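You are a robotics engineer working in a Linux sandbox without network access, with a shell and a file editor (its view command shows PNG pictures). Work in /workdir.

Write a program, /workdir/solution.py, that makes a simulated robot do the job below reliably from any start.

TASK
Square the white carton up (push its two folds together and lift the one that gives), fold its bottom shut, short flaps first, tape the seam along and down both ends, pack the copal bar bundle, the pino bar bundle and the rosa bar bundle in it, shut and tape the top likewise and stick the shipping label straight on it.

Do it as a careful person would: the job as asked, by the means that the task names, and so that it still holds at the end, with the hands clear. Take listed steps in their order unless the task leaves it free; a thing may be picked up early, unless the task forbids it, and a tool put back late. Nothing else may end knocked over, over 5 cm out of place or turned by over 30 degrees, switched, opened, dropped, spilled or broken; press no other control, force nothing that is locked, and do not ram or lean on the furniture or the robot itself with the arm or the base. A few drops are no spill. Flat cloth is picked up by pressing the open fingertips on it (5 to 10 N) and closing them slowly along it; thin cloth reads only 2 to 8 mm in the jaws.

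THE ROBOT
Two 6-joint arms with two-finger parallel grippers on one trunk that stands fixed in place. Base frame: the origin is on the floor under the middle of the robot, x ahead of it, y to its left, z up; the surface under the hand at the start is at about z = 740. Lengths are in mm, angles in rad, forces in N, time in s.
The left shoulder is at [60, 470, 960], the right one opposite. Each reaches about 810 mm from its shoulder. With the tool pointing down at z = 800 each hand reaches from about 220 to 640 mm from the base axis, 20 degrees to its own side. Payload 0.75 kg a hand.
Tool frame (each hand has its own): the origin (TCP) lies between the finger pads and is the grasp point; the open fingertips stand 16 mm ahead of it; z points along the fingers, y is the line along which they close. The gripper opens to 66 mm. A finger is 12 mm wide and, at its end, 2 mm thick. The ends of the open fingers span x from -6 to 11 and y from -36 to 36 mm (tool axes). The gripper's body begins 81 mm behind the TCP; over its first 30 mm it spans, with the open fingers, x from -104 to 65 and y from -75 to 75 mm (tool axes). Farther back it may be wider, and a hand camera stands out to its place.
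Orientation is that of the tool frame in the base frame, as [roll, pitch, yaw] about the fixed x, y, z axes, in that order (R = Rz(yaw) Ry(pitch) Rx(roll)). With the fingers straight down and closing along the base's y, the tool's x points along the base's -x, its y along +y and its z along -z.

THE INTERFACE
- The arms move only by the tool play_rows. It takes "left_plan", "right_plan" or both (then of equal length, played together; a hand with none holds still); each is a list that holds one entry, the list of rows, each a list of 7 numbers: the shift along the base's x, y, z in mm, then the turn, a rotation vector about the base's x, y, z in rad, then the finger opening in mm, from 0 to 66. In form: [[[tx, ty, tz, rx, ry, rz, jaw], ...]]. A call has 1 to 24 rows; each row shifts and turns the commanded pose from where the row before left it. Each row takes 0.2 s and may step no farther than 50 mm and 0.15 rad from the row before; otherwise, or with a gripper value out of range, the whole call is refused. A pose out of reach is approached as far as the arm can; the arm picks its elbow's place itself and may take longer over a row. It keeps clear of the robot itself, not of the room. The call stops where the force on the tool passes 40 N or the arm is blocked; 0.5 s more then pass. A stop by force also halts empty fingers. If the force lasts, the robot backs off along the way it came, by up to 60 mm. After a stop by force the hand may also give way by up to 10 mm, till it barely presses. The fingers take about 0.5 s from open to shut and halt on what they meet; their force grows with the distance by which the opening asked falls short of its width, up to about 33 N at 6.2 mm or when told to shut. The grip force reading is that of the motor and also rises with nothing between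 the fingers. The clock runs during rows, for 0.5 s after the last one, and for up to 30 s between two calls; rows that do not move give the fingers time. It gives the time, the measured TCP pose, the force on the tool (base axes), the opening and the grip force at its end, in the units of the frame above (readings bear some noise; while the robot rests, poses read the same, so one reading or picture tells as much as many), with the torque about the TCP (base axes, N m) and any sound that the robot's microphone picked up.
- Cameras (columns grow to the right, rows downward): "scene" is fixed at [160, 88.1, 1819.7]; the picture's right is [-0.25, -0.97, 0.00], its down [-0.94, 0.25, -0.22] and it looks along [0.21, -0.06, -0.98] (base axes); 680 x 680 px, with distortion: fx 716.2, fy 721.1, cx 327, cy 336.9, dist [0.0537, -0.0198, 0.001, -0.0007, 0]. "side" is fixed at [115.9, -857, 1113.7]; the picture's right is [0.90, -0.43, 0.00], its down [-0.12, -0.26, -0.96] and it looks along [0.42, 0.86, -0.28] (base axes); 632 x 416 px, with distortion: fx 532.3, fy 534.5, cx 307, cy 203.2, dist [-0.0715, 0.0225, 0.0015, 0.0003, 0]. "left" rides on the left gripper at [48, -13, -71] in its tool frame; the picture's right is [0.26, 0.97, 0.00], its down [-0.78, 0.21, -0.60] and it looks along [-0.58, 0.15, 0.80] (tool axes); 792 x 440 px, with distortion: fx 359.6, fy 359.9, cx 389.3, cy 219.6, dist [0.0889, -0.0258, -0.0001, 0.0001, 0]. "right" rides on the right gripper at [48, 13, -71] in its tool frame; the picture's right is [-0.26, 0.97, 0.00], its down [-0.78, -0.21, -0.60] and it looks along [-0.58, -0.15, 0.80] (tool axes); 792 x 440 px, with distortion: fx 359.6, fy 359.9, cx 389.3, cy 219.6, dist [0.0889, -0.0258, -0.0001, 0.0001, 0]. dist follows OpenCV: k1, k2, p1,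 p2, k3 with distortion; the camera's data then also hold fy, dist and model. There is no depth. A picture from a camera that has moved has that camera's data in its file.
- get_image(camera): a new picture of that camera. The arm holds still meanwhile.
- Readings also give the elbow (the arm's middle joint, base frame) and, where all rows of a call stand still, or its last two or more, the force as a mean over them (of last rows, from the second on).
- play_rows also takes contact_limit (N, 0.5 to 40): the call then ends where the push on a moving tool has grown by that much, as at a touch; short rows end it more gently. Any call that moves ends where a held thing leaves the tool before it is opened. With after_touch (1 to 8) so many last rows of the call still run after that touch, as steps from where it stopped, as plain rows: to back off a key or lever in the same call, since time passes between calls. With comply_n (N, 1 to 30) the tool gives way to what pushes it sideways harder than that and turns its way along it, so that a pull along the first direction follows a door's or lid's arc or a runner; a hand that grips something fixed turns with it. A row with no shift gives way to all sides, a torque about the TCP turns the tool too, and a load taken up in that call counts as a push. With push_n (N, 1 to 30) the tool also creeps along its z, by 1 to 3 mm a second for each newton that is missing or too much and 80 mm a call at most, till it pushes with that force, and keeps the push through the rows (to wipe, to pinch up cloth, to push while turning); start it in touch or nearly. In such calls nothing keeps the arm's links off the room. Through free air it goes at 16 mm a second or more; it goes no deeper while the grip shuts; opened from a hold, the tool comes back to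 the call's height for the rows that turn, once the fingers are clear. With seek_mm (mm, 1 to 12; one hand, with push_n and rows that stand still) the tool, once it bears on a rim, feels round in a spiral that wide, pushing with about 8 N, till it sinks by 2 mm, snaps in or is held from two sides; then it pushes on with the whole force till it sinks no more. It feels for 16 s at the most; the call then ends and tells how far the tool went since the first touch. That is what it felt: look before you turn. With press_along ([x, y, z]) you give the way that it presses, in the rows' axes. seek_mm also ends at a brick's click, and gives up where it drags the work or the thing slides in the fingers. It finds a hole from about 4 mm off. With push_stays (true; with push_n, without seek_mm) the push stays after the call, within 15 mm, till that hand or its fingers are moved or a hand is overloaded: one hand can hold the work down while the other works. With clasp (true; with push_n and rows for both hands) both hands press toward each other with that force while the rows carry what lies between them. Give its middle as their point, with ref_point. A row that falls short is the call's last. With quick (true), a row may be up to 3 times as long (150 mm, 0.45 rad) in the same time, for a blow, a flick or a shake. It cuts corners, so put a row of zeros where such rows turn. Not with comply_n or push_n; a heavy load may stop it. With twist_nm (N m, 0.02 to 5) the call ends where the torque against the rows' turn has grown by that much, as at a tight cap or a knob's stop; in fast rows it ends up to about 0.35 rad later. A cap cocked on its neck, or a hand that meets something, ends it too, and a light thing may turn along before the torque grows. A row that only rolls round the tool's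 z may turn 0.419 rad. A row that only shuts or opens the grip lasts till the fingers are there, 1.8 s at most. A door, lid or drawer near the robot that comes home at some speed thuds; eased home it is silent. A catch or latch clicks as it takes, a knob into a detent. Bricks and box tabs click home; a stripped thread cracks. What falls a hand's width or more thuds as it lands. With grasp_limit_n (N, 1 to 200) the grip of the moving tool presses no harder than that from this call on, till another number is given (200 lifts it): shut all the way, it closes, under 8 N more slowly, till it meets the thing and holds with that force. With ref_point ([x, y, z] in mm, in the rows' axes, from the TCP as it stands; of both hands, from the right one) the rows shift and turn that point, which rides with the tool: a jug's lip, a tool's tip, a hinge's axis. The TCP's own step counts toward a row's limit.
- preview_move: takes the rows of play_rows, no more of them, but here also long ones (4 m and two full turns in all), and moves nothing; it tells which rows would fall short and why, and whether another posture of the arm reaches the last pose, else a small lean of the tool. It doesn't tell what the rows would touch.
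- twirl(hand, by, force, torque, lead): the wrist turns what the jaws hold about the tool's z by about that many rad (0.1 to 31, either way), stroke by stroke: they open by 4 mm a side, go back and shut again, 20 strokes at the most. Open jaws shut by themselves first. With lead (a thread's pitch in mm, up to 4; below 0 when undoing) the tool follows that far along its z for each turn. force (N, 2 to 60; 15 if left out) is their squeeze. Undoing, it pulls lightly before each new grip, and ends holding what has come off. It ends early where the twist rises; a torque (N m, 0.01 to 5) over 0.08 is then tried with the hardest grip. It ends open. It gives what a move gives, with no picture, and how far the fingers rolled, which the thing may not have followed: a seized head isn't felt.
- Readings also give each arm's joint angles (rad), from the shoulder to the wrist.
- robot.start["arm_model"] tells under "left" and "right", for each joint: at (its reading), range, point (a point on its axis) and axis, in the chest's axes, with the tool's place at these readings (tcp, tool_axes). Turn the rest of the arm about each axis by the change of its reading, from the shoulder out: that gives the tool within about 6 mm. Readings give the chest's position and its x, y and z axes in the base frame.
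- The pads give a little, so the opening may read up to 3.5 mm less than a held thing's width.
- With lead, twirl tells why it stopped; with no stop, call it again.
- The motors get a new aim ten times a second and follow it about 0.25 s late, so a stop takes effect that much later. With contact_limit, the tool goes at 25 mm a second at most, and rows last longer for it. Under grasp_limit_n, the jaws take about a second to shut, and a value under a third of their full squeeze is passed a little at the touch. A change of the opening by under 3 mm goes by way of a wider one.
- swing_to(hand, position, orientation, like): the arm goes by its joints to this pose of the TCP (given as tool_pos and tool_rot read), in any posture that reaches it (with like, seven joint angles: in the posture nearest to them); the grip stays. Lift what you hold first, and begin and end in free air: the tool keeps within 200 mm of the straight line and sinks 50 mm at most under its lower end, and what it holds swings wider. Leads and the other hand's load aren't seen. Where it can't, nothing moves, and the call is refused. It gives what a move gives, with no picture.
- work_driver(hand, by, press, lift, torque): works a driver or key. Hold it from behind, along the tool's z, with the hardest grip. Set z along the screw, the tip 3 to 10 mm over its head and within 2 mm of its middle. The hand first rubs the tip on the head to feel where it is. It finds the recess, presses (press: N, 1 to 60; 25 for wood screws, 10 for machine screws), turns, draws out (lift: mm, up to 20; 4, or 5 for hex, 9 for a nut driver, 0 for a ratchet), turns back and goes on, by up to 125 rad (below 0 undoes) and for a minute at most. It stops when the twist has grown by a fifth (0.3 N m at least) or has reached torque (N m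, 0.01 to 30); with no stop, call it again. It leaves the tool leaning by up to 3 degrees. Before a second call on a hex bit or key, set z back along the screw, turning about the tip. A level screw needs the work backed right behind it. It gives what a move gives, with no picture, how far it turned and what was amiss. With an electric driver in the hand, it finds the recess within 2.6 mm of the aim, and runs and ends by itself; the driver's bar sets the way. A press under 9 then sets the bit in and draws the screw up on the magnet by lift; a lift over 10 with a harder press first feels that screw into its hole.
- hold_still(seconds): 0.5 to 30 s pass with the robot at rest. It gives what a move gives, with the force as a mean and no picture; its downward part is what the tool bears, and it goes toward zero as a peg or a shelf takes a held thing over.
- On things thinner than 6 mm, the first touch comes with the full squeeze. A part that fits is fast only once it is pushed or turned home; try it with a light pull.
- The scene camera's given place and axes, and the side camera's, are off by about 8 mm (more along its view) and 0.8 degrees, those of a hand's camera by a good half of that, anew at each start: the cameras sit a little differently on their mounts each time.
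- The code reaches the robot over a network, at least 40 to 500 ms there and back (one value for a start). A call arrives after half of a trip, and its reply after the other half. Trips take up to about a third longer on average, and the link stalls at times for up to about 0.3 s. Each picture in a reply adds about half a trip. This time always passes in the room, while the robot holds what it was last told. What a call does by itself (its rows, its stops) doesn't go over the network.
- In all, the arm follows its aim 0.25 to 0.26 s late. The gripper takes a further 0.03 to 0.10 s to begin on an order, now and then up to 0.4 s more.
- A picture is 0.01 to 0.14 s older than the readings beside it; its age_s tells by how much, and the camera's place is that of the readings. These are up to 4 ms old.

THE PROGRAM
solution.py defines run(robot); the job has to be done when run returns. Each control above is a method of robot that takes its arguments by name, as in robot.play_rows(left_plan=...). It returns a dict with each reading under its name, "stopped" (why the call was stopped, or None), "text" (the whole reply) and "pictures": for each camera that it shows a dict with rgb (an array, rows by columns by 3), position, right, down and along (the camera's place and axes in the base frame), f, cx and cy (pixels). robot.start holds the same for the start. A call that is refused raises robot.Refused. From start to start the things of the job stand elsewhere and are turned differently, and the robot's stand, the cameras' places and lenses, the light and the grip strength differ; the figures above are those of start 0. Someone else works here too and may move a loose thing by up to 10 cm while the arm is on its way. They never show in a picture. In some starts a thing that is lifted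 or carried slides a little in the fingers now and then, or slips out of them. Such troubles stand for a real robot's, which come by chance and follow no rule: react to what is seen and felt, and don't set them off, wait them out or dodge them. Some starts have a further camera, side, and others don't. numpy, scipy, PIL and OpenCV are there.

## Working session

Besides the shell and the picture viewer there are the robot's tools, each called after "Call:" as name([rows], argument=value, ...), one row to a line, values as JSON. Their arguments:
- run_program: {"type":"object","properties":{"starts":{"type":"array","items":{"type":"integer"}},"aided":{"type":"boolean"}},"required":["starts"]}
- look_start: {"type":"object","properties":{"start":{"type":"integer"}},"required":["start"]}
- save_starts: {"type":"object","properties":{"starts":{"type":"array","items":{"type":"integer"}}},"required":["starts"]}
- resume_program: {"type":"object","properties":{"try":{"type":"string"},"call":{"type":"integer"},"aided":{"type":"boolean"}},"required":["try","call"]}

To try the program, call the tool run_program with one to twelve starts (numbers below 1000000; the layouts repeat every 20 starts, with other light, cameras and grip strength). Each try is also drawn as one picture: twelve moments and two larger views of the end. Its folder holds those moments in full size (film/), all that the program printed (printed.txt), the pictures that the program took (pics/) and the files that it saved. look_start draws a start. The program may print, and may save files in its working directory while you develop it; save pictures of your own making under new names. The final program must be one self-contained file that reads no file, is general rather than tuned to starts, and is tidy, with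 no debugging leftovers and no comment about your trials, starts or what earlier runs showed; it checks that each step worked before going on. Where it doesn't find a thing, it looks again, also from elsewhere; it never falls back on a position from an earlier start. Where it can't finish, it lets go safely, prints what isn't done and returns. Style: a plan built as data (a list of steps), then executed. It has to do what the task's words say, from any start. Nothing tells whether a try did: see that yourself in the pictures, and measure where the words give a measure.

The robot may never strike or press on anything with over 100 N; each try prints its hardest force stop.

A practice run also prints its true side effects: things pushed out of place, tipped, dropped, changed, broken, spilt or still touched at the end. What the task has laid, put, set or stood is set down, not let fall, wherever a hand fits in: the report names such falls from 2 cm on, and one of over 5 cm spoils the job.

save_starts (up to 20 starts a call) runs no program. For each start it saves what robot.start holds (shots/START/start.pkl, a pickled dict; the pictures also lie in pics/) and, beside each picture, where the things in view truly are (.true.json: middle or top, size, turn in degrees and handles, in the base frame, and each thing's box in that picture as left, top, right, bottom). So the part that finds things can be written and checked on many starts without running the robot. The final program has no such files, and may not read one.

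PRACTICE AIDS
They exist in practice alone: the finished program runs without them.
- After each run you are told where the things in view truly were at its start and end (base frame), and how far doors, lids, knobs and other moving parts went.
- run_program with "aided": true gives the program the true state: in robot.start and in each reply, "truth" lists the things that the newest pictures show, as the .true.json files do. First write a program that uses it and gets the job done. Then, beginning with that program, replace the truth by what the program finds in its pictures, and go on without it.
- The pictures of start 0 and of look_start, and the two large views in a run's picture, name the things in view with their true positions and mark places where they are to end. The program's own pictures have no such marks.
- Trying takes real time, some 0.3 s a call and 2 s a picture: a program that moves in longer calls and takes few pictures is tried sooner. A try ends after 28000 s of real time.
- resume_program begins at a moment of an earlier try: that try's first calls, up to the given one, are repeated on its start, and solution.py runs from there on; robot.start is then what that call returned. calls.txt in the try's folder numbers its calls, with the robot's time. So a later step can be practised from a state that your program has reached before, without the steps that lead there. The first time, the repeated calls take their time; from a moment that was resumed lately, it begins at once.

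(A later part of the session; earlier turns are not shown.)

```bash
cd /workdir/dev; cat src/55_bundles* src/60_carton*
```

```text
# ---------------------------------------------------------------- steps: the bundles

WORK_AREA = Block((330, -250, TABLE), (190, 370, 200))   # what both hands reach, with room for them
FLOOR = 2 * CARD
SLOTS = dict(zip(BUNDLES, (-1, 1, 0)))                   # near side, far side, middle


def lowering(arm, states, grip):
    """Phases that take a bundle through the states, let go of it and go back."""
    yield {arm: [state.brought(grip, speed=100) for state in states] + [stay()]}
    yield {arm: [stay(4, jaw=38)] + [state.gripped(grip, speed=100) for state in states[-2::-1]]}


@Motion("move a bundle", (10, 20, 28), (0, 20, -20), (0, 180), (10, 30, -5), touches=("carton",))
def fetching(rig, name, states, lean, along, about, draw):
    bundle = rig.things[name]
    bundle = changed(bundle, R=bundle.R @ level(about))
    grip = vec(along, 0, 13.5), leaning(X, lean, -X)
    raised = bundle.shifted(32 * Z - draw * bundle.R[:, 0] * bundle.R[0, 0])
    yield {rig.left: [bundle.gripped(grip, 100 * Z, jaw=48, hop=True)]}
    yield {rig.left: [bundle.gripped(grip, 18 * Z), bundle.gripped(grip, speed=30), stay(2), stay(4, jaw=0)]}
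    yield {rig.left: [raised.brought(grip, speed=80), raised.shifted(Z * (states[0].p - raised.p)).brought(grip),
                      states[0].brought(grip, hop=True)]}
    yield from lowering(rig.left, states, grip)


def band_offset(view, bundle):
    """How far along the bundle the hand's view shows its 50 mm wide band off the middle; None if it is not seen."""
    points = bundle.p + np.mgrid[-75:76, -10:11:5, 24:25].T[0] @ bundle.R.T
    _, green, blue = view.colours(points).T
    tint = np.median(np.abs(blue / green - 0.93) * (view.pixels(points)[0] > 3), axis=1)
    rise = np.correlate(tint, np.repeat((-1, 1), 12) / 12)
    contrast = np.minimum(rise[:-50], -rise[50:])
    return contrast.argmax() - len(contrast) / 2 if contrast.max() > 0.016 else None


def move_bundle(rig, name, states):
    arm = rig.left

    def holds():
        return 20 < arm.width < 40

    def go_holding(phase):
        rig.go(phase)
        check(holds(), f"the {name} bundle is not in the hand")

    def seen_grip():
        views = rig.glance(arm)
        offset = band_offset(views[-1], lying.held(arm.tip, arm.pose[1], meant))
        if offset is None:
            return None
        grip = meant[0] - offset * X, meant[1]
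        return grip_on(rig, arm, name, grip, (2, 0, 3, 0, 6), views) or grip

    take, carry, *_ = approach(rig, name, fetching, name, states)
    lying, meant = rig.things[name], states[0].grip(carry[arm][-1].tip, carry[arm][-1].R)
    go_holding(take)
    taken = seen_grip()
    check(taken and abs(taken[0][0] - meant[0][0]) < 18, f"the {name} bundle has moved")
    try:
        go_holding(carry)
        lower, leave = lowering(arm, states, ((seen_grip() or taken)[0], meant[1]))
        go_holding(lower)
    except Trouble:
        if holds():
            raised, high, over = carry[arm]
            rig.go({arm: [Way(by=Z * (over.tip - arm.tip), speed=80), changed(high, hop=True)]},
                   *lowering(arm, [raised.leaves, lying], meant))
        raise
    rig.go(leave)


def make_room(rig, name):
    """Lay a bundle aside if it lies where the carton is to be worked on."""
    def states(place):
        return [bundle.placed(*place).shifted(Z * up) for up in (40, 10, 0.5)]

    def margin(place, enough):
        there = bundle.placed(*place)
        points = there.points()
        if WORK_AREA.distance(points).min() < 0 or not rig.is_bare(there.p + (points - there.p) * 1.15):
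            return -np.inf
        gap = clearance(there, rig.blocks(name)) - 18
        return gap if gap <= enough else min(gap, fetching.room(rig, name, states(place), enough=enough))

    if WORK_AREA.distance(rig.things[name].points()).min() > -3:
        return
    locate(rig, name, rig.glance())
    bundle = rig.things[name]
    places = sorted(itertools.product(range(280, 660, 20), range(140, 480, 15), (0, -25, 25, -50, -90)),
                    key=lambda place: norm(place[:2] - bundle.p[:2]) + abs(place[2]) / 2)
    move_bundle(rig, name, states(choose("lay a bundle aside", margin, places)))
    rig.go({rig.left: [Way(by=70 * Z)]})
    locate(rig, name, rig.glance(rig.left))
    check(WORK_AREA.distance(rig.things[name].points()).min() > -12, f"the {name} bundle is still in the way")


def slot(rig, name):
    """The states of a bundle on its way down into the carton; at the sides it leans, for the hand's sake."""
    carton, (foot, u, n), side = rig.carton, rig.carton.axes, SLOTS[name]
    foot = foot - sum(out * FLAP / 2 * sin(np.clip(carton.fold(out), 0, 22)) for out in (u, -u))
    bundle = changed(rig.things[name], R=turn(u, 11 * side) @ frame(Z, u))
    return [changed(bundle, p=foot + n * side * out + Z * (FLOOR + 1.3 + 3 * abs(side) + up))
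            for out, up in ((18, 180), (27, 25), (30, 0))]


def pack(rig, name):
    rig.park(rig.right)
    move_bundle(rig, name, slot(rig, name))
    check(norm(rig.left.pose[0] - rig.left.goal[0]) < 10, "the hand is caught in the carton")
    del rig.things[name]
    locate(rig, "carton", rig.glance(rig.left))


@Motion("part the bundles", (10, 20, 28), touches=("carton",))
def parting(rig, lean):
    foot, u, _ = rig.carton.axes
    yield {rig.left: [Way(tip=foot + 200 * Z, R=leaning(u, lean, -u), jaw=0, hop=True), Way(tip=foot + 45 * Z),
                      Way(tip=foot + 14 * Z, speed=60), *(stay(jaw=jaw) for jaw in range(16, 53, 6)), stay(3)]}
    yield {rig.left: [stay(2, jaw=20), Way(tip=foot + 200 * Z)]}


def part_bundles(rig):
    """Push the first two bundles to the walls, so that the third can lie between them."""
    spread, leave = parting.plan(rig)
    rig.go(spread)
    width = rig.left.width
    rig.go(leave)
    check(width > 44, "the bundles do not part")
    locate(rig, "carton", rig.glance(rig.left))


# ---------------------------------------------------------------- steps: handling the carton

@Motion("drag the flat carton", (25, 38, 47), (25, 10, 38), (0, 45, -45, 85, -85), (190, 130, None), (1, 3, 0.4))
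def dragging(rig, place, left_tilt, right_tilt, across, along, bend):
    def at(arm, carton, up=0, **way):
        foot, u, n = carton.axes
        spot = u * (-90 if arm is rig.left else along) + n * across if along else u * WIDTH / 2
        tip = foot + spot + Z * (FLOOR + 1 + up)
        return Way(tip=tip, R=leaning(arm.toward(tip), left_tilt if arm is rig.left else right_tilt, -Z), **way)

    start, path, arms = rig.carton, rig.carton.sliding(place, bend), rig.arms if along else [rig.right]
    yield {arm: [at(arm, start, 85 + WIDTH * sin(start.opened), jaw=0, hop=True)] for arm in arms}
    yield {arm: [at(arm, start, 8), at(arm, start, push=-10 * Z, rows=3),
                 *(at(arm, carton, push=-10 * Z, speed=60, leaves=carton) for carton in path), stay(),
                 at(arm, path[-1], 10, rows=2), at(arm, path[-1], 90)] for arm in arms}


def by_flap(start, path, turned, shift, tilt, sense):
    """One hand's routes over an upper flap, onto it, and with it along a path; turned tells which flap."""
    def at(carton, up=0, **way):
        point, normal = carton.on_flap(heading(carton.yaw + turned), bent, 46)
        along = unit(np.cross(Z, normal))
        return Way(tip=point + along * shift + Z * up, R=leaning(along, tilt, along * sense), **way)

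    bent = np.clip(start.fold(heading(start.yaw + turned)), -15, 15)
    return ([at(start, 70, jaw=44, hop=True)], [at(start, speed=80), stay(), stay(3, jaw=0)],
            [*(at(carton, 7, speed=100, leaves=carton) for carton in (start, *path)),
             at(path[-1], rows=2), stay(3, jaw=30), at(path[-1], 50, speed=100)])


@Motion("carry the carton by a long flap", (0, 20, -20, 35, -35), (1, -1))
def taking_over(rig, place, tilt, sense):
    for route in by_flap(rig.carton, rig.carton.sliding(place), -90, -60, tilt, sense):
        yield {rig.left: route}


@Motion("carry the carton by its short flaps", (35, 45, 20), (0, 20, 35, -20), (1, -1), (1, -1))
def carrying(rig, place, left_tilt, right_tilt, left_sense, right_sense):
    start, skew = rig.carton, np.clip(rig.carton.opened - 90, -22, 22)
    path = changed(start, opened=90).sliding(place)
    path += [changed(start, opened=90 - skew).placed(*place)] * int(abs(skew)) + path[-1:]
    for routes in zip(by_flap(start, path, 180, -20, left_tilt, left_sense),
                      by_flap(start, path, 0, -20, right_tilt, right_sense)):
        yield dict(zip(rig.arms, routes))


@Motion("slide the carton", (33, 40), (43, 35, 25))
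def clasping(rig, place, left_tilt, right_tilt):
    def route(arm, tilt, sense, edge, jaw):
        inward = u * arm.side
        R = leaning(inward, tilt, Z * sense)

        def at(carton, gap, force=0, up=0, **way):
            grip = start.grip(foot + Z * (start.rim - 60) - inward * (END + CARD / 2 + gap) - R[:, 0] * edge, R)
            return carton.gripped(grip, Z * up, jaw=jaw, push=carton.axes[1] * arm.side * force, **way)

        return [at(start, 35, up=85, hop=True), at(start, 10), at(start, 0, 10, speed=15), stay(),
                *(at(carton, 0, 10, 3, speed=80, leaves=carton) for carton in path),
                at(path[-1], 12, speed=40), at(path[-1], 45, up=100)]

    start, (foot, u, _), path = rig.carton, rig.carton.axes, rig.carton.sliding(place)
    yield {rig.left: route(rig.left, left_tilt, -1, -6, 0), rig.right: route(rig.right, right_tilt, 1, 11, 50)}


# As the carton opens: the angle, the right hand's push along and down, the left hand's, and the speed.
OPENING = ((5, 27, 0, 23, 5, 15), (10, 27, -2, 23, 5, 14), (20, 22, -2, 21, 5, 40), (32, 13, -2, 13, 5, 40),
           (45, 10, 0, 10, 4, 50), (60, 8, 2, 8, 4, 50), (70, 7, 5, 7, 4, 50))
OVERFOLD = (98, 3, 18), (110, 1, 15), (122, 0, 12), (134, 0, 11)


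@Motion("square the carton", (33, 40, 26), (25, 20, 30), (-15, 10), (46, 43))
def squaring(rig, left_tilt, right_tilt, across, last_tilt):
    carton, (left, right), (foot, u, n) = rig.carton, rig.arms, rig.carton.axes
    stop = foot + n * across - u * (LENGTH / 2 + 2)
    hinge = foot + n * across + u * (LENGTH / 2 + 2) + 2 * Z

    def fold(angle):
        return hinge + WIDTH * (u * cos(angle) + Z * sin(angle))

    def lifting(angle, along, down, speed=50):
        return Way(tip=fold(angle), push=-u * along - Z * down, speed=speed, leaves=changed(carton, opened=angle))

    def opening(stages):
        return {left: [stay(), *(Way(push=u * along - Z * down) for *_, along, down, _ in stages)],
                right: [stay(), *(lifting(*stage[:3], stage[5]) for stage in stages)]}

    opened = Carton.opened if carton.flat else carton.opened
    start, stages = fold(opened), [stage for stage in OPENING if stage[0] > opened] or OPENING[-1:]
    yield {left: [Way(tip=stop - 12 * u + 90 * Z, R=leaning(u, left_tilt, -n), jaw=0, hop=True)],
           right: [Way(tip=start + 14 * u + 90 * Z, R=leaning(-u, right_tilt, -n), jaw=0, hop=True)]}
    yield {left: [Way(tip=stop - 12 * u + 16 * Z), Way(by=-12 * Z, rows=3)],
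           right: [Way(tip=start + 14 * u + 10 * Z), Way(by=-12 * Z)]}
    yield {arm: [Way(by=-11 * Z)] for arm in rig.arms}   # as far as they may feel for the bench
    yield {left: [Way(tip=stop - 12 * u), Way(tip=stop + 2 * u, speed=15), stay()],
           right: [Way(tip=start + 14 * u, speed=15), Way(tip=start - 2 * u), stay()]}
    squeeze = u * stages[0][1]
    yield {left: [Way(push=squeeze / 5 - 5 * Z), Way(push=0.9 * squeeze - 5 * Z, rows=4)],
           right: [Way(push=-squeeze / 5), Way(push=-squeeze)]}
    yield opening(stages[:-3])
    yield opening(stages[-3:])
    yield {left: [Way(tip=stop + u + 5 * Z, R=leaning(u, last_tilt, -n), push=7 * u, speed=60)]}   # clear of the wall
    yield {left: [Way(push=5 * u), Way(push=2 * u)], right: [lifting(80, 6, 12), lifting(90, 5, 20)]}
    yield {left: [Way(by=15 * Z - 20 * u), Way(by=110 * Z - 105 * u)]}
    yield {right: [*(lifting(*stage) for stage in OVERFOLD), stay(42),
                   lifting(120, 0, 8), lifting(105, 0, 5), lifting(97, 0, 0),
                   Way(by=8 * u + 25 * Z, speed=60, leaves=changed(carton, opened=88))]}


def square_up(rig):
    """Push the folds together, lift the one that gives, and overfold so that the carton stays square."""
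    if rig.carton.opened < 80:
        down, _, touch, squeeze, begin, *lift, leave, overfold = approach(rig, "carton", squaring)
        carton, (left, right), u = rig.carton, rig.arms, rig.carton.axes[1]
        rig.go(down)
        floors = rig.feel_down(left, right) if carton.flat else dict.fromkeys(rig.arms, 0)
        floors[right] += rig.fold_trim
        rig.go({arm: [changed(way, by=Z * floors[arm]) for way in touch[arm][:2]] for arm in rig.arms})
        rig.trim(right, touch[right][1].tip[2] + floors[right])
        touching = {arm: [Way(*arm.goal, speed=50)] for arm in rig.arms}
        rig.go(squeeze)
        if norm(right.pose[0] - right.goal[0]) > 15:
            rig.fold_trim -= 1.2
            raise Trouble("the finger slips over the fold")
        rig.go(begin)
        if norm(left.tip - right.tip) > LENGTH + WIDTH - 6:
            rig.go(touching)
            rig.note(carton)
            rig.fold_trim += 1.2
            raise Trouble("the fold does not give")
        rig.go(*lift)
        if right.pose[0][2] < right.goal[0][2] - 7:   # the finger has slid down the wall: back into the fold's notch
            rig.go({right: [Way(by=4 * Z, push=-4 * u, rows=5), stay(), lift[-1][right][-1]]})
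        rig.go(leave, overfold)
        locate(rig, "carton")
    check(rig.carton.opened > 80, "the carton is not square")


@Motion("stand the carton up", (0, -15, 15, -30, 30), (0, 25, -25), (0, -30, 30), (38, 35))
def upending(rig, place, swivel, ahead, aside, slant):
    lying = changed(rig.carton, opened=max(rig.carton.opened, 80))
    start = lying.shifted(6 * lying.R[:, 1])   # the finger's flank meets the upper flap and sets the grip's depth
    grip = start.parts[5].p + (0, 1.1 * slant - 64, -4), frame(vec(0, sin(slant), -cos(slant)), -Y)
    shift = place + (ahead, aside, swivel - 180) - start.place
    path = [start.rolled(*(start.p[:2] + t * shift[:2]), t * shift[2], -90 * t, 2 + 9 * t) for t in fractions(10)]
    before, after = (carton.R @ grip[1][:, 2] for carton in (start, path[-1]))
    yield {rig.right: [lying.gripped(grip, 70 * Z - 75 * before, jaw=36, hop=True)]}
    yield {rig.right: [lying.gripped(grip, -75 * before), lying.gripped(grip, -8 * before, speed=90),
                       start.gripped(grip, speed=30), stay(), stay(3, jaw=0),
                       *(carton.brought(grip) for carton in path), path[-1].shifted(-10 * Z).brought(grip, rows=2),
                       stay(3, jaw=30), path[-1].gripped(grip, 10 * Z - 60 * after), Way(by=50 * Z)]}


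def stand_up(rig):
    """Take the squared carton by a short bottom flap and stand it on its top flaps."""
    if not rig.carton.stands:
        rig.park(rig.left)
        place, _ = TAPING.best_place(rig.supposing(rig.carton.rolled(0, 0, 180, -90)))
        rig.go(*approach(rig, "carton", upending, place))
        locate(rig, "carton")
    check(rig.carton.stands and rig.carton.upper == BOTTOM, "the carton does not stand bottom up")


@Motion("turn the carton over", (0, -15, 15, -30), (26, 32), (-1, 1))
def turning(rig, swivel, slope, side):
    start, (left, right), (foot, u, n) = rig.carton, rig.arms, rig.carton.axes
    lid = foot + side * 46 * n + Z * (start.rim + 7)   # beside the tape

    def grip(dip=0):
        return start.grip(foot + 86 * u + side * SIDE * n + 20 * Z, leaning(-u, 90 - slope + dip, -Z))

    path = {t: start.rolled(*start.p[:2], swivel * t, 180 * side * t, 2 + 4 * t) for t in fractions(20)}
    end = path[1].shifted(-6 * Z).folded(path[1].wall(u), 20)   # the inner finger pushes a short flap aside
    yield {left: [Way(tip=lid + 30 * Z, R=leaning(heading(-70), 35, -Z), jaw=0, hop=True)],
           right: [start.gripped(grip(), 50 * u + 80 * Z, jaw=26, hop=True), start.gripped(grip(), 50 * u + 40 * Z)]}
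    yield {left: [Way(tip=lid + 2 * Z), Way(tip=lid - 2 * Z, push=-20 * Z, rows=3)],
           right: [start.gripped(grip(), 45 * u), stay(), start.gripped(grip(), 25 * u, speed=30),
                   start.gripped(grip(), push=-4 * u, speed=30), stay(), stay(3, jaw=0)]}
    yield {left: [Way(by=30 * Z), Way(by=80 * Z + 160 * Y)]}
    yield {right: [*(carton.brought(grip(75 * max(t - 0.8, 0))) for t, carton in path.items()), end.brought(grip(15))]}
    yield {right: [stay(3, jaw=16), Way(by=30 * Z + 8 * u, speed=80),
                   Way(by=70 * Z + 10 * u, R=end.gripped(grip(35)).R, speed=80)]}


def turn_over(rig):
    """Roll the carton over by a top flap; the left hand takes it over before the right lets go."""
    if rig.carton.upper == BOTTOM:
        *roll, let_go = approach(rig, "carton", turning)
        before = rig.carton
        rig.go(*roll)
        if shows_tape(rig.glance(), before, before.foot + Z * before.rim, Z):
            rig.note(before)
            raise Trouble("the carton has not come along")
        take, carry = approach(rig, "carton", taking_over, PACKING.best_place(rig)[0], free=[rig.left])
        rig.go(take, let_go, {rig.right: [Way(by=60 * Z - 50 * rig.right.toward(rig.right.tip))]}, carry)
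        locate(rig, "carton")
    check(rig.carton.stands and rig.carton.upper == TOP, "the carton does not stand top up")
```

```bash
cd /workdir/dev; cat src/65_flaps*
```

```text
# ---------------------------------------------------------------- steps: the flaps

@Motion("spread a long flap", (30, 40, 48), (0, 25, -25, 50, 75), (0, 90, -90))
def spreading(rig, arm, tilt, swivel, roll):
    carton = rig.carton
    outward = carton.axes[2] * arm.side
    R = leaning(level(swivel) @ -outward, tilt, -Z * arm.side) @ level(roll)

    def at(angle, force=0, gap=6, up=0, **way):
        point, normal = carton.on_flap(outward, -angle, 48)
        return Way(tip=point - gap * normal + Z * up, R=R, jaw=0, push=normal * force, speed=80, **way)

    yield {arm: [at(0, 0, 28, 70, hop=True), at(0, 0, 28), at(0, 0, 14), at(20, 4, 9),
                 *(at(angle, 7) for angle in (40, 55, 70, 85, 98)), stay(8, leaves=carton.folded(LONG, -85)),
                 at(80, 3), at(60, 0, 15), at(60, 0, 15, 90, leaves=carton.folded(LONG, -49))]}


def spread_long_flaps(rig):
    """Bend the long flaps outward, so that the hand fits between them."""
    if rig.carton.folds[LONG].max() > -35:
        rig.go({arm: spreading.plan(rig, arm)[0][arm] for arm in rig.arms})
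        locate(rig, "carton")
    check(rig.carton.folds[LONG].max() < -35, "the long flaps do not stay apart")


@Motion("fold the short flaps", (25, 30), (10, 14, 18), (5, 10, 0))
def short_folding(rig, left_tilt, last_tilt, right_tilt):
    def route(arm):
        outward = -u * arm.side

        def at(angle, force=0, up=0, **way):
            depth = 21 if arm is rig.left else 36   # any deeper, the hand would meet the long flaps
            point, normal = carton.on_flap(outward, angle, depth / max(-cos(angle), depth / 47))
            R, push = leaning(-u, right_tilt, -n), -normal * force
            if arm is rig.left:   # its fingers' straight flank faces the flap
                R = leaning(u, np.interp(angle, (90, 138), (left_tilt, last_tilt)), -u)
                point += outward * 0.4 * up - 2 * normal - R[:, 0] * np.interp(angle, (40, 80), (-3, 8))
                push -= Z * max(force - 5, 0)
            return Way(tip=point + 4 * normal + Z * up, R=R, jaw=0, push=push, **way)

        begin = min(carton.fold(outward), 0) - 22
        return [at(begin, up=70, hop=True), at(begin),
                *(at(angle, min(5, angle / 12), speed=70) for angle in (0, 20, 40, 60, 75, 90, 105)),
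                at(120, 7, speed=70), at(138, 10, speed=40), at(155, 11, speed=30), stay(52),
                at(115, 2), at(90), at(90, up=110, leaves=carton.folded(SHORT, 88))]

    carton, (_, u, n) = rig.carton, rig.carton.axes
    yield {arm: route(arm) for arm in rig.arms}


def fold_short_flaps(rig):
    """Fold both short flaps far into the carton, so that they spring back to level."""
    if rig.carton.folds[LONG].max() < 25:
        rig.go(*short_folding.plan(rig))
        locate(rig, "carton")
        check(rig.carton.folds[SHORT].min() > 80, "the short flaps do not stay down")


@Motion("fold the long flaps", (-35, -25, -45), (30, 45, 15, 0), (35, 42))
def long_folding(rig, left_swivel, right_swivel, tilt):
    carton, (_, u, n) = rig.carton, rig.carton.axes
    lean = level(left_swivel) @ u

    def at(arm, angle, force=0, up=0, out=0, roll=22, speed=60, **way):
        outward = n * arm.side
        point, normal = carton.on_flap(outward, angle, 47)
        thick = np.interp(angle, (0, 90), (1, 6.5) if arm is rig.left else (8, 4))
        tip = point - 20 * u + thick * normal + Z * up + outward * out
        if arm is rig.left:   # one finger folds; in the end the other holds the near flap too
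            R = turn(lean, -roll) @ leaning(lean, tilt, -Z)
            return Way(tip=tip - 28 * R[:, 1], R=R, jaw=54, push=-normal * force, speed=speed, **way)
        return Way(tip=tip, R=leaning(level(right_swivel) @ n, 35, Z), jaw=0, push=-normal * force, speed=speed, **way)

    def route(arm):
        rest = min(carton.fold(n * arm.side), 0)
        begin = rest - 20
        out = 30 * (begin < -35)
        return [at(arm, begin, 0, 85, out, hop=True), at(arm, begin, 0, 0, out, speed=150),
                at(arm, begin, speed=150),
                *(at(arm, angle, min(9, (angle - rest) / 8)) for angle in (rest, rest / 2, 0, 20, 40, 60, 75, 90, 90))]

    yield {arm: route(arm) for arm in rig.arms}
    yield {rig.left: [at(rig.left, 90, 7, roll=5, speed=80), at(rig.left, 90, 16, roll=0, speed=80),
                      stay(leaves=carton.folded(slice(4), 90))]}
    yield {rig.right: [Way(by=20 * Z - 20 * n), Way(by=70 * Z - 70 * n)]}


def fold_long_flaps(rig):
    """Fold both long flaps shut; the left hand goes on holding them."""
    rig.go(*long_folding.plan(rig))
    check(rig.left.tip[2] < TABLE + rig.carton.rim + 15, "the long flaps do not shut")
    locate(rig, "carton", free=[rig.right])
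    check(rig.carton.folds[LONG].min() > 78, "a long flap stands open")


# ---------------------------------------------------------------- steps: tape and label

SWIVELS = 0, -3, 3, -6, 6, -9, 9, -12, 12


def on_handle(gun, swivel):
    """Where the TCP and the tool are when they take the lying gun, and the direction to its head."""
    ahead = heading(gun.yaw + swivel)
    return gun.foot + 40 * heading(gun.yaw) + gun.height * Z, frame(-Z, ahead), ahead


@Motion("take the tape gun", SWIVELS, (0.7, 0.4), touches=("gun",))
def gun_taking(rig, swivel, reach):
    p, R, ahead = on_handle(rig.things["gun"], swivel)
    yield {rig.right: [Way(p + 110 * Z, R, 50, hop=True)]}
    yield {rig.right: [Way(p + 15 * Z), Way(p, rows=3), stay()]}
    yield {rig.right: [stay(6, jaw=0)]}
    yield {rig.right: [*(Way(p + 200 * (Z * sin(a) + ahead * reach * (1 - cos(a))), speed=100)
                         for a in (15, 30, 45, 60)), Way(by=30 * Z, speed=100), stay(2)]}
    yield {rig.right: [stay(3), Way(p + 270 * Z)]}


def take_gun(rig):
    """Lift the gun in a light grip, so that it swings head down till its handle meets the hand."""
    arm, gun = rig.right, rig.things["gun"]
    down, shut, lift, tighten = approach(rig, "gun", gun_taking, free=[arm])
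    rig.go(down)
    rig.trim(arm, arm.goal[0][2] - TIP)
    rig.go(shut, grasp_limit_n=13)
    check(17 < arm.width < 26, "the gun is not in the hand")
    arm.carried = 3.5, (vec(105, 15, 0) - gun.hold[0]) @ gun.hold[1] + TIP * Z
    rig.note(gun.held(arm.tip, arm.pose[1], gun.hold))
    rig.go(lift)
    rig.go(tighten, grasp_limit_n=200)
    check(17 < arm.width < 26, "the gun is not in the hand")


@Motion("lay the tape gun back", SWIVELS, (1, 0.6))
def gun_laying(rig, swivel, reach):
    gun = rig.things["gun"].homed
    p, R, ahead = on_handle(gun, swivel)
    p = p - 8 * ahead
    yield {rig.right: [gun.held(p + 244 * Z + 80 * reach * ahead, R, gun.hold).brought(gun.hold, hop=True),
                       *(Way(p + 205 * (Z * sin(a) + ahead * reach * (1 - cos(a))) + Z * a / 2, speed=80)
                         for a in (55, 45, 35, 25, 15, 7, 0)), stay()]}
    yield {rig.right: [stay(4, jaw=50, leaves=gun), Way(by=120 * Z)]}


def lay_gun_down(rig):
    arm, gun = rig.right, rig.things.get("gun")
    if arm.carried[0]:
        lower, leave = gun_laying.plan(rig.supposing(gun.homed))
        rig.go(lower)
        arm.carried = 0.0, Z
        rig.go(leave)
        locate(rig, "gun", rig.glance(arm), [arm])
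    elif gun and gun.hangs:   # it has slipped out and lies somewhere below, maybe on the wrong side
        rig.note(changed(gun, side=-1).placed(*gun.place))


@Motion("pick the fallen tape gun up", (0, 25, -25, 45, -45), (1, -1), (10, 30, 22, -10), (0.6, 0.1, 1, -0.6),
        touches=("gun",))
def gun_righting(rig, lean, sense, hang, reach):
    def at(gun, angle, reach, lean, up=0, **way):
        ahead = heading(gun.yaw)
        p = gun.foot + 249 * (Z * sin(angle) + ahead * reach * (1 - cos(angle))) + Z * up
        return Way(p, leaning(ahead * gun.side, lean, ahead * gun.side * sense), speed=100, **way)

    fallen, home, angles = rig.things["gun"], rig.things["gun"].homed, (80, 70, 60, 45, 30, 15, 6)
    top = at(home, 80, 1.1, hang, 35)
    hanging = changed(home, p=top.p, R=home.R @ turn(Y, 90))
    yield {rig.right: [at(fallen, 6, 0, lean, 110, jaw=50, hop=True)]}
    yield {rig.right: [at(fallen, 6, 0, lean, 15), at(fallen, 6, 0, lean, rows=3), stay(), stay(6, jaw=0),
                       *(at(fallen, a, reach, lean + (hang - lean) * a / 80) for a in angles[::-1]),
                       Way(by=35 * Z), stay(3)]}
    yield {rig.right: [stay(3), changed(top, hop=True, leaves=hanging), at(home, 80, 1.1, hang + 30, 35),
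                       *(at(home, a, 1.1, (hang + 30) * a / 80) for a in angles),
                       stay(), stay(4, jaw=50, leaves=home), Way(by=120 * Z)]}


def return_gun(rig):
    """Bring the gun to its place; if it has fallen, hang it head down by its handle and lay it on the right side."""
    lay_gun_down(rig)
    if rig.things["gun"].astray:
        locate(rig, "gun", free=[rig.right])
    if rig.things["gun"].astray:
        lift, lay = approach(rig, "gun", gun_righting, free=[rig.right])
        rig.go(lift, grasp_limit_n=13)
        rig.go(lay, grasp_limit_n=200)
        locate(rig, "gun", rig.glance(rig.right), [rig.right])
    check(not rig.things["gun"].astray, "the gun is not in its place")


LEAST_STEEP = 68


def stroke(first, steep):
    """The roller's place along the seam and over the lid, the gun's lean, its push along and up, and the speed.

    The steeper the gun points at a wall, the less the push pries the jaws open. At speed 0 it dwells.
    """
    def dab(up):
        return (116, up, steep, -10, 0, 25), (116, up, steep, -10, 0, 0)

    return (((-150, 30, 5, 0, 0, 100),),
            ((-150, 30, 5, 0, 0, 100), (-136, -46, first, 0, 0, 100)),
            ((-115, -46, first, 8, 0, 30), (-115, -46, first, 8, 0, 0), (-116, -30, -65, 7, 2, 25),
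             (-116, -12, -69, 8, 2, 25)),
            ((-116, 12, -69, 8, 2, 25), (-116, 30, -66, 6, 2, 25), (-110, 34, -48, 4, 2, 30),
             (-101, 30, -28, 3, 1, 30), (-93, 20, -18, 2, 0, 30), (-93, 10, -15, 0, -7, 30)),
            ((-50, 10, -12, 3, -7, 40),),
            ((20, 10, -12, 2, -7, 50), (90, 8, 25, 2, -7, 50), (110, 8, 35, 2, -6, 25), (128, 8, 55, 0, 0, 30),
             (131, -11, steep, 0, 0, 30), *dab(-11),
             (127, -15, steep, 0, 0, 30), (124, -22, steep, 0, 0, 30),   # off the wall's rim again
             *dab(-22), *dab(-30), *dab(-37)),
            ((115, -42, 40, -5, 0, 40), (116, -42, 24, -4, 0, 40)),
            ((160, -30, 10, 0, 0, 80), (180, 55, 5, 0, 0, 100)))


@Motion("tape the seam", (0, 3, -3, 5), (-60, -45), (48, 40), makeshift=lambda cant, *_: cant != 0)
def taping(rig, steep, cant, swivel, tilt):
    carton, gun, (foot, u, n) = rig.carton, rig.things["gun"], rig.carton.axes
    lid = foot + Z * (carton.rim + 2)

    def at(along, up, lean, push, lift, _):
        R = turn(u, cant) @ frame(-n, u * sin(lean) - Z * cos(lean))
        there = changed(gun, p=lid - u * along + Z * up - R @ gun.roller, R=R)
        return there.brought(gun.hold, push=gun.firmness * (Z * lift - u * push), speed=240)

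    def stretch(*stages):
        route = []
        for a, b in zip(stages, stages[1:]):
            d = vec(b) - a
            count = int(max(norm(d[:2]) / (0.2 * b[5]), abs(d[2]) / 5, norm(d[3:5]) / 2)) + 1 if b[5] else 4
            route += [at(*(a + t * d)) for t in fractions(count)]
        return {rig.right: route + [stay()]}

    beside = lid + 54 * n - 20 * u + 5 * Z
    stages = stroke(-55 if carton.upper == TOP else -65, steep)   # the roll has to clear the bench
    stretches = [stretch(before[-1], *some) for before, some in zip(stages, stages[1:])]
    yield {rig.right: [changed(at(*stages[0][0]), hop=True)]}
    yield from stretches[:4]
    yield {rig.left: [Way(tip=beside + 25 * Z, R=leaning(level(swivel) @ u, tilt, -Z), jaw=0, speed=90),
                      Way(tip=beside + 2 * Z, speed=90), Way(tip=beside, push=-20 * Z, rows=2, leaves=carton)]}
    yield from stretches[4:]


def press_harder(rig):
    gun = rig.things["gun"]
    if not gun.pries:
        rig.note(changed(gun, firmness=min(gun.firmness + 0.25, 1.5)))


def unrolls(rig, *phases):
    """Go through the phases; tell whether tape is heard to come off the roll."""
    rig.heard = ""
    rig.go(*phases)
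    return "rip" in rig.heard


def tape_seam(rig):
    """Roll the tape up the right end, along the seam and down the left end, and cut it there."""
    steep = next((lean for lean in (78, 72) if taping.room(rig, lean, enough=6) > 6), LEAST_STEEP)
    (left, right), variant = rig.arms, (steep, *taping.variant(rig, steep))
    rig.go(next(taping.phases(rig, *variant)), {left: [Way(push=-22 * Z)]})
    hold, width = grip_on(rig, right, "gun", Gun.hold, (5, 1, 5, 3, 4, 0.6), rig.glance(*rig.arms)), right.width
    check(hold, "the gun does not hang as it should")
    rig.note(changed(rig.things["gun"], hold=hold))
    for _ in range(3):
        _, lower, stick, climb, roll, *rest = taping.phases(rig, *variant)
        again = {right: [Way(by=15 * rig.carton.axes[1]), lower[right][-2]]}
        sticks = unrolls(rig, again if right.push.any() else lower, stick)
        gun = rig.note(changed(rig.things["gun"], pries=right.width > width + 0.8))
        if sticks or gun.pries:
            break
        press_harder(rig)
    rig.go(climb)
    for _ in range(2):
        lag = gun.held(right.tip, right.pose[1], hold).nose - rig.things["gun"].nose
        if norm(lag) > 20 or right.width > width + 0.8:   # caught under the flaps' ends
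            rig.go({right: [Way(by=35 * Z, speed=30), stay(2), changed(climb[right][-2], speed=40), stay()]})
    check(unrolls(rig, roll), "the tape does not stick")
    rig.go({left: [Way(by=25 * Z, speed=90)]}, *rest, {left: [Way(by=30 * Z), Way(by=60 * Z + 100 * Y)]})
    rig.note(changed(rig.things["gun"], pries=gun.pries))


def shows_tape(views, carton, point, normal):
    """Whether the carton's face is much less blue at a point than to its sides, in most views of it."""
    points, votes = point + np.outer((0, 42, -42), carton.axes[2]), 0
    for view in views:
        facing = unit(view.p - point) @ normal
        if view.shows(points).all() and facing > 0.25:
            red, _, blue = view.colours(points).T
            blueness = blue / red
            votes += facing * (0.72 - blueness[0] / blueness[1:].max())
    return votes > 0


def check_tape(rig):
    foot, u, _ = rig.carton.axes
    rig.go({arm: viewing.plan(rig, arm, foot + Z * rig.carton.rim - u * arm.side * 70, swivel)[0][arm]
            for arm, swivel in zip(rig.arms, (15, -60))})
    views = locate(rig, "carton", rig.glance(*rig.arms))
    carton, (foot, u, _) = rig.carton, rig.carton.axes
    lid = foot + Z * (carton.rim + 2)
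    spots = [(lid + u * along, Z) for along in range(-100, 101, 20)]
    rig.tapings[carton.upper] += 1
    tail = (12, 30, 49) if rig.tapings[carton.upper] < 3 else (12, 30)   # after three strips, shorter ends do
    spots += [(lid + out * (END + 2) - Z * down, out) for out in (u, -u) for down in tail]
    if not all(shows_tape(views, carton, *spot) for spot in spots):
        press_harder(rig)
        raise Trouble("the tape has gaps")


DROOP = 31   # degrees by which the label hangs down from the fingers


def label_place(carton):
    """The label, as it is to lie on the front top flap."""
    foot, u, _ = carton.axes
    return Label("label", foot - carton.R[:, 2] * 30 + Z * (carton.rim + 2), frame(Z, u))


def label_laying(rig, grip):
    """Phases that lay the label on the carton, far edge first, and press it on."""
    carton, (left, right), label = rig.carton, rig.arms, label_place(rig.carton)
    middle, u, flat = label.p, label.R[:, 0], label.gripped(grip)
    ahead = heading(yaw_of(flat.R[:, 2]))
    span = np.max((label.points(1000) - flat.tip) @ ahead)

    def arc(angle, up=0, **way):
        return Way(tip=flat.tip + span * (ahead * (1 - cos(angle)) + Z * sin(angle)) + Z * up, R=flat.R, **way)

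    def over(along, up, force=0, **way):
        return Way(tip=middle + u * along + Z * up, R=leaning(-u, 12, -Z), jaw=30, push=-Z * force, speed=80, **way)

    yield {left: [arc(36, 55, hop=True), arc(36, 8), stay(2), *(arc(angle, speed=30) for angle in (34, 25, 15, 5))],
           right: [over(110, 70, hop=True)]}
    yield {right: [over(25, 25), over(25, 2), over(25, -1, 10), stay(2, leaves=carton)]}
    yield {left: [Way(by=4 * Z, jaw=8), stay(2), Way(by=4 * Z - 30 * ahead, speed=30),
                  Way(by=30 * Z - 30 * ahead, speed=60), Way(by=80 * Z + 100 * Y)]}
    yield {right: [way for along in (0, -20, -38, 38) for way in
                   (Way(by=12 * Z, speed=80), over(along, 10), over(along, -1, 10), stay(2))] + [Way(by=100 * Z)]}


@Motion("stick the label on", (0, -15, 15, -30, -45), (65, 58), (1, -1), touches=("feeder", "carton"))
def labelling(rig, swivel, tilt, sense):
    label = rig.things["feeder"].label
    toward = heading(swivel)
    grip, back = (vec(-31, 0, 0), leaning(toward, tilt, np.cross(Z, toward) * sense)), -label.R @ toward
    yield {rig.left: [label.gripped(grip, 35 * back + 80 * Z, jaw=26, hop=True)]}
    yield {rig.left: [label.gripped(grip, 32 * back), label.gripped(grip, rows=4), stay(), stay(4, jaw=0),
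                      Way(by=15 * Z + 5 * back, speed=30), Way(by=40 * Z + 30 * back, speed=40), Way(by=70 * Z)]}
    seen = heading(np.degrees(np.arctan2(sin(swivel) * cos(DROOP), cos(swivel))))   # from above, as it hangs
    yield from label_laying(rig, (grip[0], leaning(seen, tilt, np.cross(Z, seen) * sense)))


def stick_label(rig):
    rig.park(rig.right)
    rig.go(*approach(rig, "feeder", labelling))
    views = locate(rig, "carton")
    over_tape = label_place(rig.carton).p + 15 * rig.carton.R[:, 2]
    check(not shows_tape(views, rig.carton, over_tape, Z), "the label is not on the carton")
```

```bash
cd /workdir/dev; cat src/35_room*; cat dry.py | head -80; ls
```

```text
# ---------------------------------------------------------------- room to move

DOWN = frame(-Z, -X)
STAND = Block((-115, 0, 733), (300, 700, 100))
ARM_FEET = [Drum((60, y, 833), (radius, radius, height)) for y in (470, -470)
            for radius, height in ((120, 67), (80, 187))]
FINGER_BALLS = vec((2, 0, 9, 6), (3, 4, -8, 8), (4, 8, -28, 11), (11, 11, -50, 13), (0, 12, -72, 14),
                   (-7, 4, -8, 8), (-16, 8, -28, 10), (-26, 11, -50, 13))
HAND_BALLS = vec(*((0, y, -96, 15) for y in (-60, -35, 35, 60)),
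                 *((x, y, -96, 15) for x in (-20, 20) for y in (-25, 0, 25)),
                 (48, 13, -83, 17), (48, -13, -83, 17), (-52, 0, -118, 22), (-84, 0, -108, 24),
                 (0, 0, -130, 32), (0, 0, -165, 28), (0, 0, -200, 32))
FOREARM_BALLS = 7
AMPLE = 10   # mm of room beyond which no better variant is sought


def parked(arm):
    return vec(320, 500 * arm.side, 1060), DOWN


def poses(arm, route, count=0):
    """Positions, rotations and jaws along a list of ways, kept up for at least count entries."""
    states = [(*arm.goal, arm.jaw, NO_PUSH)]
    for way in route + [stay()] * (count - len(route)):
        states.append(way.after(*states[-1]))
    return [vec(column) for column in zip(*states[1:])][:3]


def balls(arm, p, R, jaw, cargo=None):
    """Spheres (x, y, z, radius) for the forearm, hand, fingers and cargo in each of the poses."""
    finger = FINGER_BALLS + np.outer(jaw, [0, 0.5, 0, 0])[:, None]
    parts = [np.tile(HAND_BALLS, (len(p), 1, 1)), finger, finger * [1, -1, 1, 1]]
    if cargo is not None:
        parts.append(np.tile(np.insert(cargo, 3, 5, axis=1), (len(p), 1, 1)))
    hand = np.concatenate(parts, 1)
    hand[..., :3] = p[:, None] + hand[..., :3] @ R.transpose(0, 2, 1)
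    q = arm.ik(p, R)
    elbow = arm.shoulder + about_z(-arm.side * q[:, 0]) @ about_y(q[:, 1]) @ UPPER_ARM
    fore = np.linspace(elbow, p - HAND * R[..., 2], FOREARM_BALLS, endpoint=False, axis=1)
    return np.concatenate([np.insert(fore, 3, 30, axis=2), hand], 1)


def whole_arm(arm, read, jaw):
    """Spheres that cover all of an arm at those readings, with no gaps between them."""
    joints, _, (p, R) = arm.chain(read + arm.offsets)
    body = balls(arm, p[None], R[None], [jaw])[0]
    fingers = [np.linspace([*(p + R @ (2, side * (jaw / 2 + 1), 11)), 6.5],
                           [*(p + R @ (0, side * (jaw / 2 + 20), -70)), 24], 16) for side in (1, -1)]
    limbs = [np.linspace([*a, 45], [*b, 45], 9) for a, b in zip((joints[0] - 130 * Z, *joints[1:3]), joints[1:4])]
    return np.concatenate([body[FOREARM_BALLS:FOREARM_BALLS + len(HAND_BALLS)], *fingers, *limbs])


def clearance(thing, blocks):
    """The gap between a thing and the nearest of the blocks, if that is less than 60 mm."""
    points = thing.points()
    size = norm(points - thing.p).max() + 60
    return min([60] + [block.distance(points).min() for block in blocks if block.distance(thing.p) < size])


def margins(ways, blocks=(), touched=(), cargo=None):
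    """Yield the margins, in mm, by which {arm: [Way, ...]} stay in reach and clear of things.

    Fingers and cargo, but no other part, may meet the bench and the blocks that are touched.
    """
    count, bodies = max(map(len, ways.values())), []
    for arm, route in ways.items():
        p, R, jaw = poses(arm, route, count)
        yield arm.slack(p, R)
        q = arm.ik(p, R)
        leaps = np.abs(np.diff(q, axis=0, prepend=q[:1]))
        leaps[[i for i, way in enumerate(route) if way.hop]] = 0
        yield 60 * (1.6 - leaps)
        bodies.append(balls(arm, p, R, jaw, (cargo or {}).get(arm)))
    for body in bodies:
        bare = body[:, :FOREARM_BALLS + len(HAND_BALLS)]
        yield 4 * (bare[..., 2] - bare[..., 3] - TABLE)   # heights are known best
        for some, part in ((STAND, *ARM_FEET, *blocks), body), (touched, bare):
            for block in some:
                yield block.distance(part[..., :3]) - part[..., 3]
    for a, b in itertools.combinations(bodies, 2):
        yield norm(a[:, :, None, :3] - b[:, None, :, :3]) - a[:, :, None, 3] - b[:, None, :, 3] - 6


def passage(ways, blocks, cargo):
    """The least margin of a move, where a tight place at its very start or end is no fault."""
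    steps = np.max([norm(np.diff(poses(arm, route, max(map(len, ways.values())))[0], axis=0))
                    for arm, route in ways.items()], 0)
    gone = np.r_[0, np.cumsum(steps + 5)]
    near_start, near_end = np.clip(1.5 - gone / 60, 0, 1), np.clip(1.5 - (gone[-1] - gone) / 60, 0, 1)
    least = np.inf
    for margin in margins(ways, blocks, cargo=cargo):
        m = margin.reshape(len(gone), -1).min(1)
        excuse = np.maximum(np.maximum(near_start, m == m[0]) * max(12 - m[0], 0),
                            np.maximum(near_end, m == m[-1]) * max(12 - m[-1], 0))
        least = min(least, (m + excuse).min())
    return least


def within_reach(arm, p, R):
    """The pose, or one near it that the arm can take."""
    stretch = p - HAND * R[:, 2] - arm.shoulder
    q = arm.ik(p - unit(stretch) * max(norm(stretch) - REACH + 14, 0), R) - arm.offsets
    return arm.fk(np.clip(q, JOINT_MIN + 0.045, JOINT_MAX - 0.045) + arm.offsets)


def detours(arm, p, R, jaw, speed):
    """Routes of a free hand to a pose, turning its joints evenly, the plainest first."""
    def lifted(p, R, up, back=0):
        return within_reach(arm, p + Z * up + unit((parked(arm)[0] - p) * [1, 1, 0] + 1e-3) * back, R)

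    def through(*vias):
        route, stops = [], (arm.goal, *vias, (p, R))
        for a, b in zip(stops, stops[1:]):
            qa, qb = arm.ik(*a), arm.ik(*b)
            count = int(norm((qb - qa) * [1.3, 1.3, 1, 0.8, 1, 0.8]) / 0.13) + 1
            for t in fractions(count):
                here = arm.fk(qa + t * (qb - qa))
                sag = a[0][2] + t * (b[0][2] - a[0][2]) - here[0][2]
                route.append(Way(*(lifted(*here, sag) if sag > 2 else here), jaw, speed=speed))
        return route

    here = arm.goal
    return [through(), through(lifted(*here, 70), lifted(p, R, 50)),
            through(lifted(*here, 160), lifted(p, R, 130)),
            through(lifted(*here, 50), lifted(*here, 110, 130), lifted(p, R, 110, 130), lifted(p, R, 50)),
            through(lifted(*here, 90), lifted(*here, 150, 90), parked(arm), lifted(p, R, 150, 90), lifted(p, R, 70))]


def best(margin, options, enough=-np.inf):
    """The first of the options with ample room, or else the one with the most, and that room.

    margin(option, enough) may cut its work short once it knows that it gives less than enough.
    """
    found, most = None, -np.inf
    for option in options:
        room = margin(option, max(most, enough))
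        if room > most:
            found, most = option, room
        if most >= AMPLE:
            break
    return found, most


def least(rooms, enough):
    found = np.inf
    for room in rooms:
        found = min(found, np.min(room))
        if found <= enough:
            break
    return found


def choose(what, margin, options):
    option, room = best(margin, options)
    if room < -3:
        raise Trouble(f"there is no room to {what}")
    return option


def mixes(*choices):
    """All combinations of the choices, those of early entries first."""
    picks = sorted(itertools.product(*(range(len(c)) for c in choices)), key=sum)
    return [tuple(c[i] for c, i in zip(choices, pick)) for pick in picks]


class Motion:
    """One thing to do with the hands, in variants.

    Put before a function that yields its phases, whose last arguments are picked from the choices.
    A makeshift variant counts as tight, however much room it has.
    """

    def __init__(self, purpose, *choices, touches=(), makeshift=lambda *option: False):
        self.purpose, self.options, self.touches, self.makeshift = purpose, mixes(*choices), touches, makeshift

    def __call__(self, phases):
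        self.phases = phases
        return self

    def rooms(self, rig, *arguments):
        ways = {}
        for phase in self.phases(rig, *arguments):
            done = max(map(len, ways.values()), default=0)
            for arm, route in phase.items():
                before = ways.get(arm, route[:1] * done)
                ways[arm] = before + [stay()] * (done - len(before)) + route
        states = dict.fromkeys(way.leaves for route in ways.values() for way in route if way.leaves)
        moved = {thing.name for thing in states}
        blocks = rig.blocks(*moved, *self.touches)
        yield from margins(ways, blocks, [b for name in self.touches for b in rig.things[name].firm_blocks()])
        for name in moved:
            before = clearance(rig.things[name], blocks + [STAND])
            gaps = (clearance(thing, blocks + [STAND]) for thing in states if thing.name == name)
            yield from (2 * gap - AMPLE for gap in gaps if gap < before - 1)

    def margin(self, rig, *arguments):
        def of(option, enough):
            most = 3 if self.makeshift(*option) else np.inf
            return least(itertools.chain([most], self.rooms(rig, *arguments, *option)), enough)

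        return of

    def room(self, rig, *arguments, enough=-np.inf):
        return best(self.margin(rig, *arguments), self.options, enough)[1]

    def variant(self, rig, *arguments):
        return choose(self.purpose, self.margin(rig, *arguments), self.options)

    def plan(self, rig, *arguments):
        return list(self.phases(rig, *arguments, *self.variant(rig, *arguments)))


# dry.py [layouts]: kinematic dry run of the whole plan
import lib; from lib import *
import sys
class Fake:
    class Refused(Exception): pass
    def __init__(s,g): s.g=g; s.start={}; s.t=0
    def out(s,t):
        s.t+=t; r=dict(time=s.t,stopped=None)
        for a in s.g.arms:
            p,R=a.fk(a.ik(*a.goal)-a.offsets); fs=[f.name for f in traceback.extract_stack()]; w=33 if 'move_bundle' in fs else 21 if a.side<0 and ('take_gun' in fs or a.carried[0]) else 0
            r.update({a.name+'_tool_pos':p-s.g.origin,a.name+'_tool_rot':Rotation.from_matrix(R).as_euler('xyz'),a.name+'_gripper_width':max(a.jaw,w),a.name+'_wrist_force':[0,0,0],'heard':'rip'})
        return r
    def play_rows(s,**k): return s.out(len((k.get('left_plan') or k['right_plan'])[0])*.2+.8)
    def swing_to(s,**k): return s.out(3)
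    def hold_still(s,seconds): return s.out(seconds+.3)
DevRig.look=lambda s,c:None; DevRig.true=lambda *a:None
def _loc(g,name,views=None,free=None):
    if not views: overview(g,g.things[name].p,0,free)
lib.band_offset=lambda *a:0; lib.shows_tape=lambda *a:not {'turn_over','stick_label'}&{f.name for f in traceback.extract_stack()}; lib.locate=_loc; lib.grip_on=lambda g,a,n,grip,*r:grip; lib.evidence=lambda v,p,*a:np.ones(p.shape[:-1])
def rig_of(s):
    g=loads(f'/workdir/dev/surveys/{s}.pkl')[0]; g.robot=Spy(Fake(g)); return g
def f(s,upto=99):
    g=rig_of(s); O=[]; t0=time.time()
    for i,st in enumerate(PLAN[:upto]):
        if i<2: continue
        lib.log=lambda *a:O.append(f'{i}:'+' '.join(map(str,a)).strip().replace('choose ',''))
        try: st.action(g,*st.arguments)
        except Trouble as e: O.append(f'{i} TROUBLE {e}'); break
    log(f'*{s} sim{g.robot.time:.0f} cpu{time.time()-t0:.0f}',' | '.join(O)); return g
if __name__=='__main__':
    from multiprocessing import Pool
    def h(s): f(s,int(os.environ.get('UPTO',99)))
    Pool(2).map(h,[int(a) for a in sys.argv[1:]] or range(20,40),1)
__pycache__
bd.py
cam.py
cl.py
dry.py
ds.py
e61.py
e65.py
e75.py
ed.py
f
fl.py
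gb.py
gl.py
harness.py
lay.py
layouts.pkl
lb.py
lib.py
lo.py
mc.py
mk.py
mm.py
old
p1.py
pen.py
pl.py
pt.py
rs.py
rv.py
show.py
sq.py
sq2.py
src
surveys
sv.py
t.py
t1.py
t2.py
t3.py
t4.py
t5.py
t6.py
t7.py
tc.py
tg.py
tl.py
tw.py
tw2
tx.py
ty.py
up.py
vw.py
```

```bash
cd /workdir/dev; export OMP_NUM_THREADS=1; ./mk.py; (python3 dry.py 20 23 26 30 31 34 38 39 > /tmp/dry.txt 2>&1 &) ; grep -n -i -B12 -A25 "not in the hand" runs/078_start101/out.txt 2>/dev/null | cut -c1-220 | head -80 || ls ../runs | tail
```

```text
23 12:30
```

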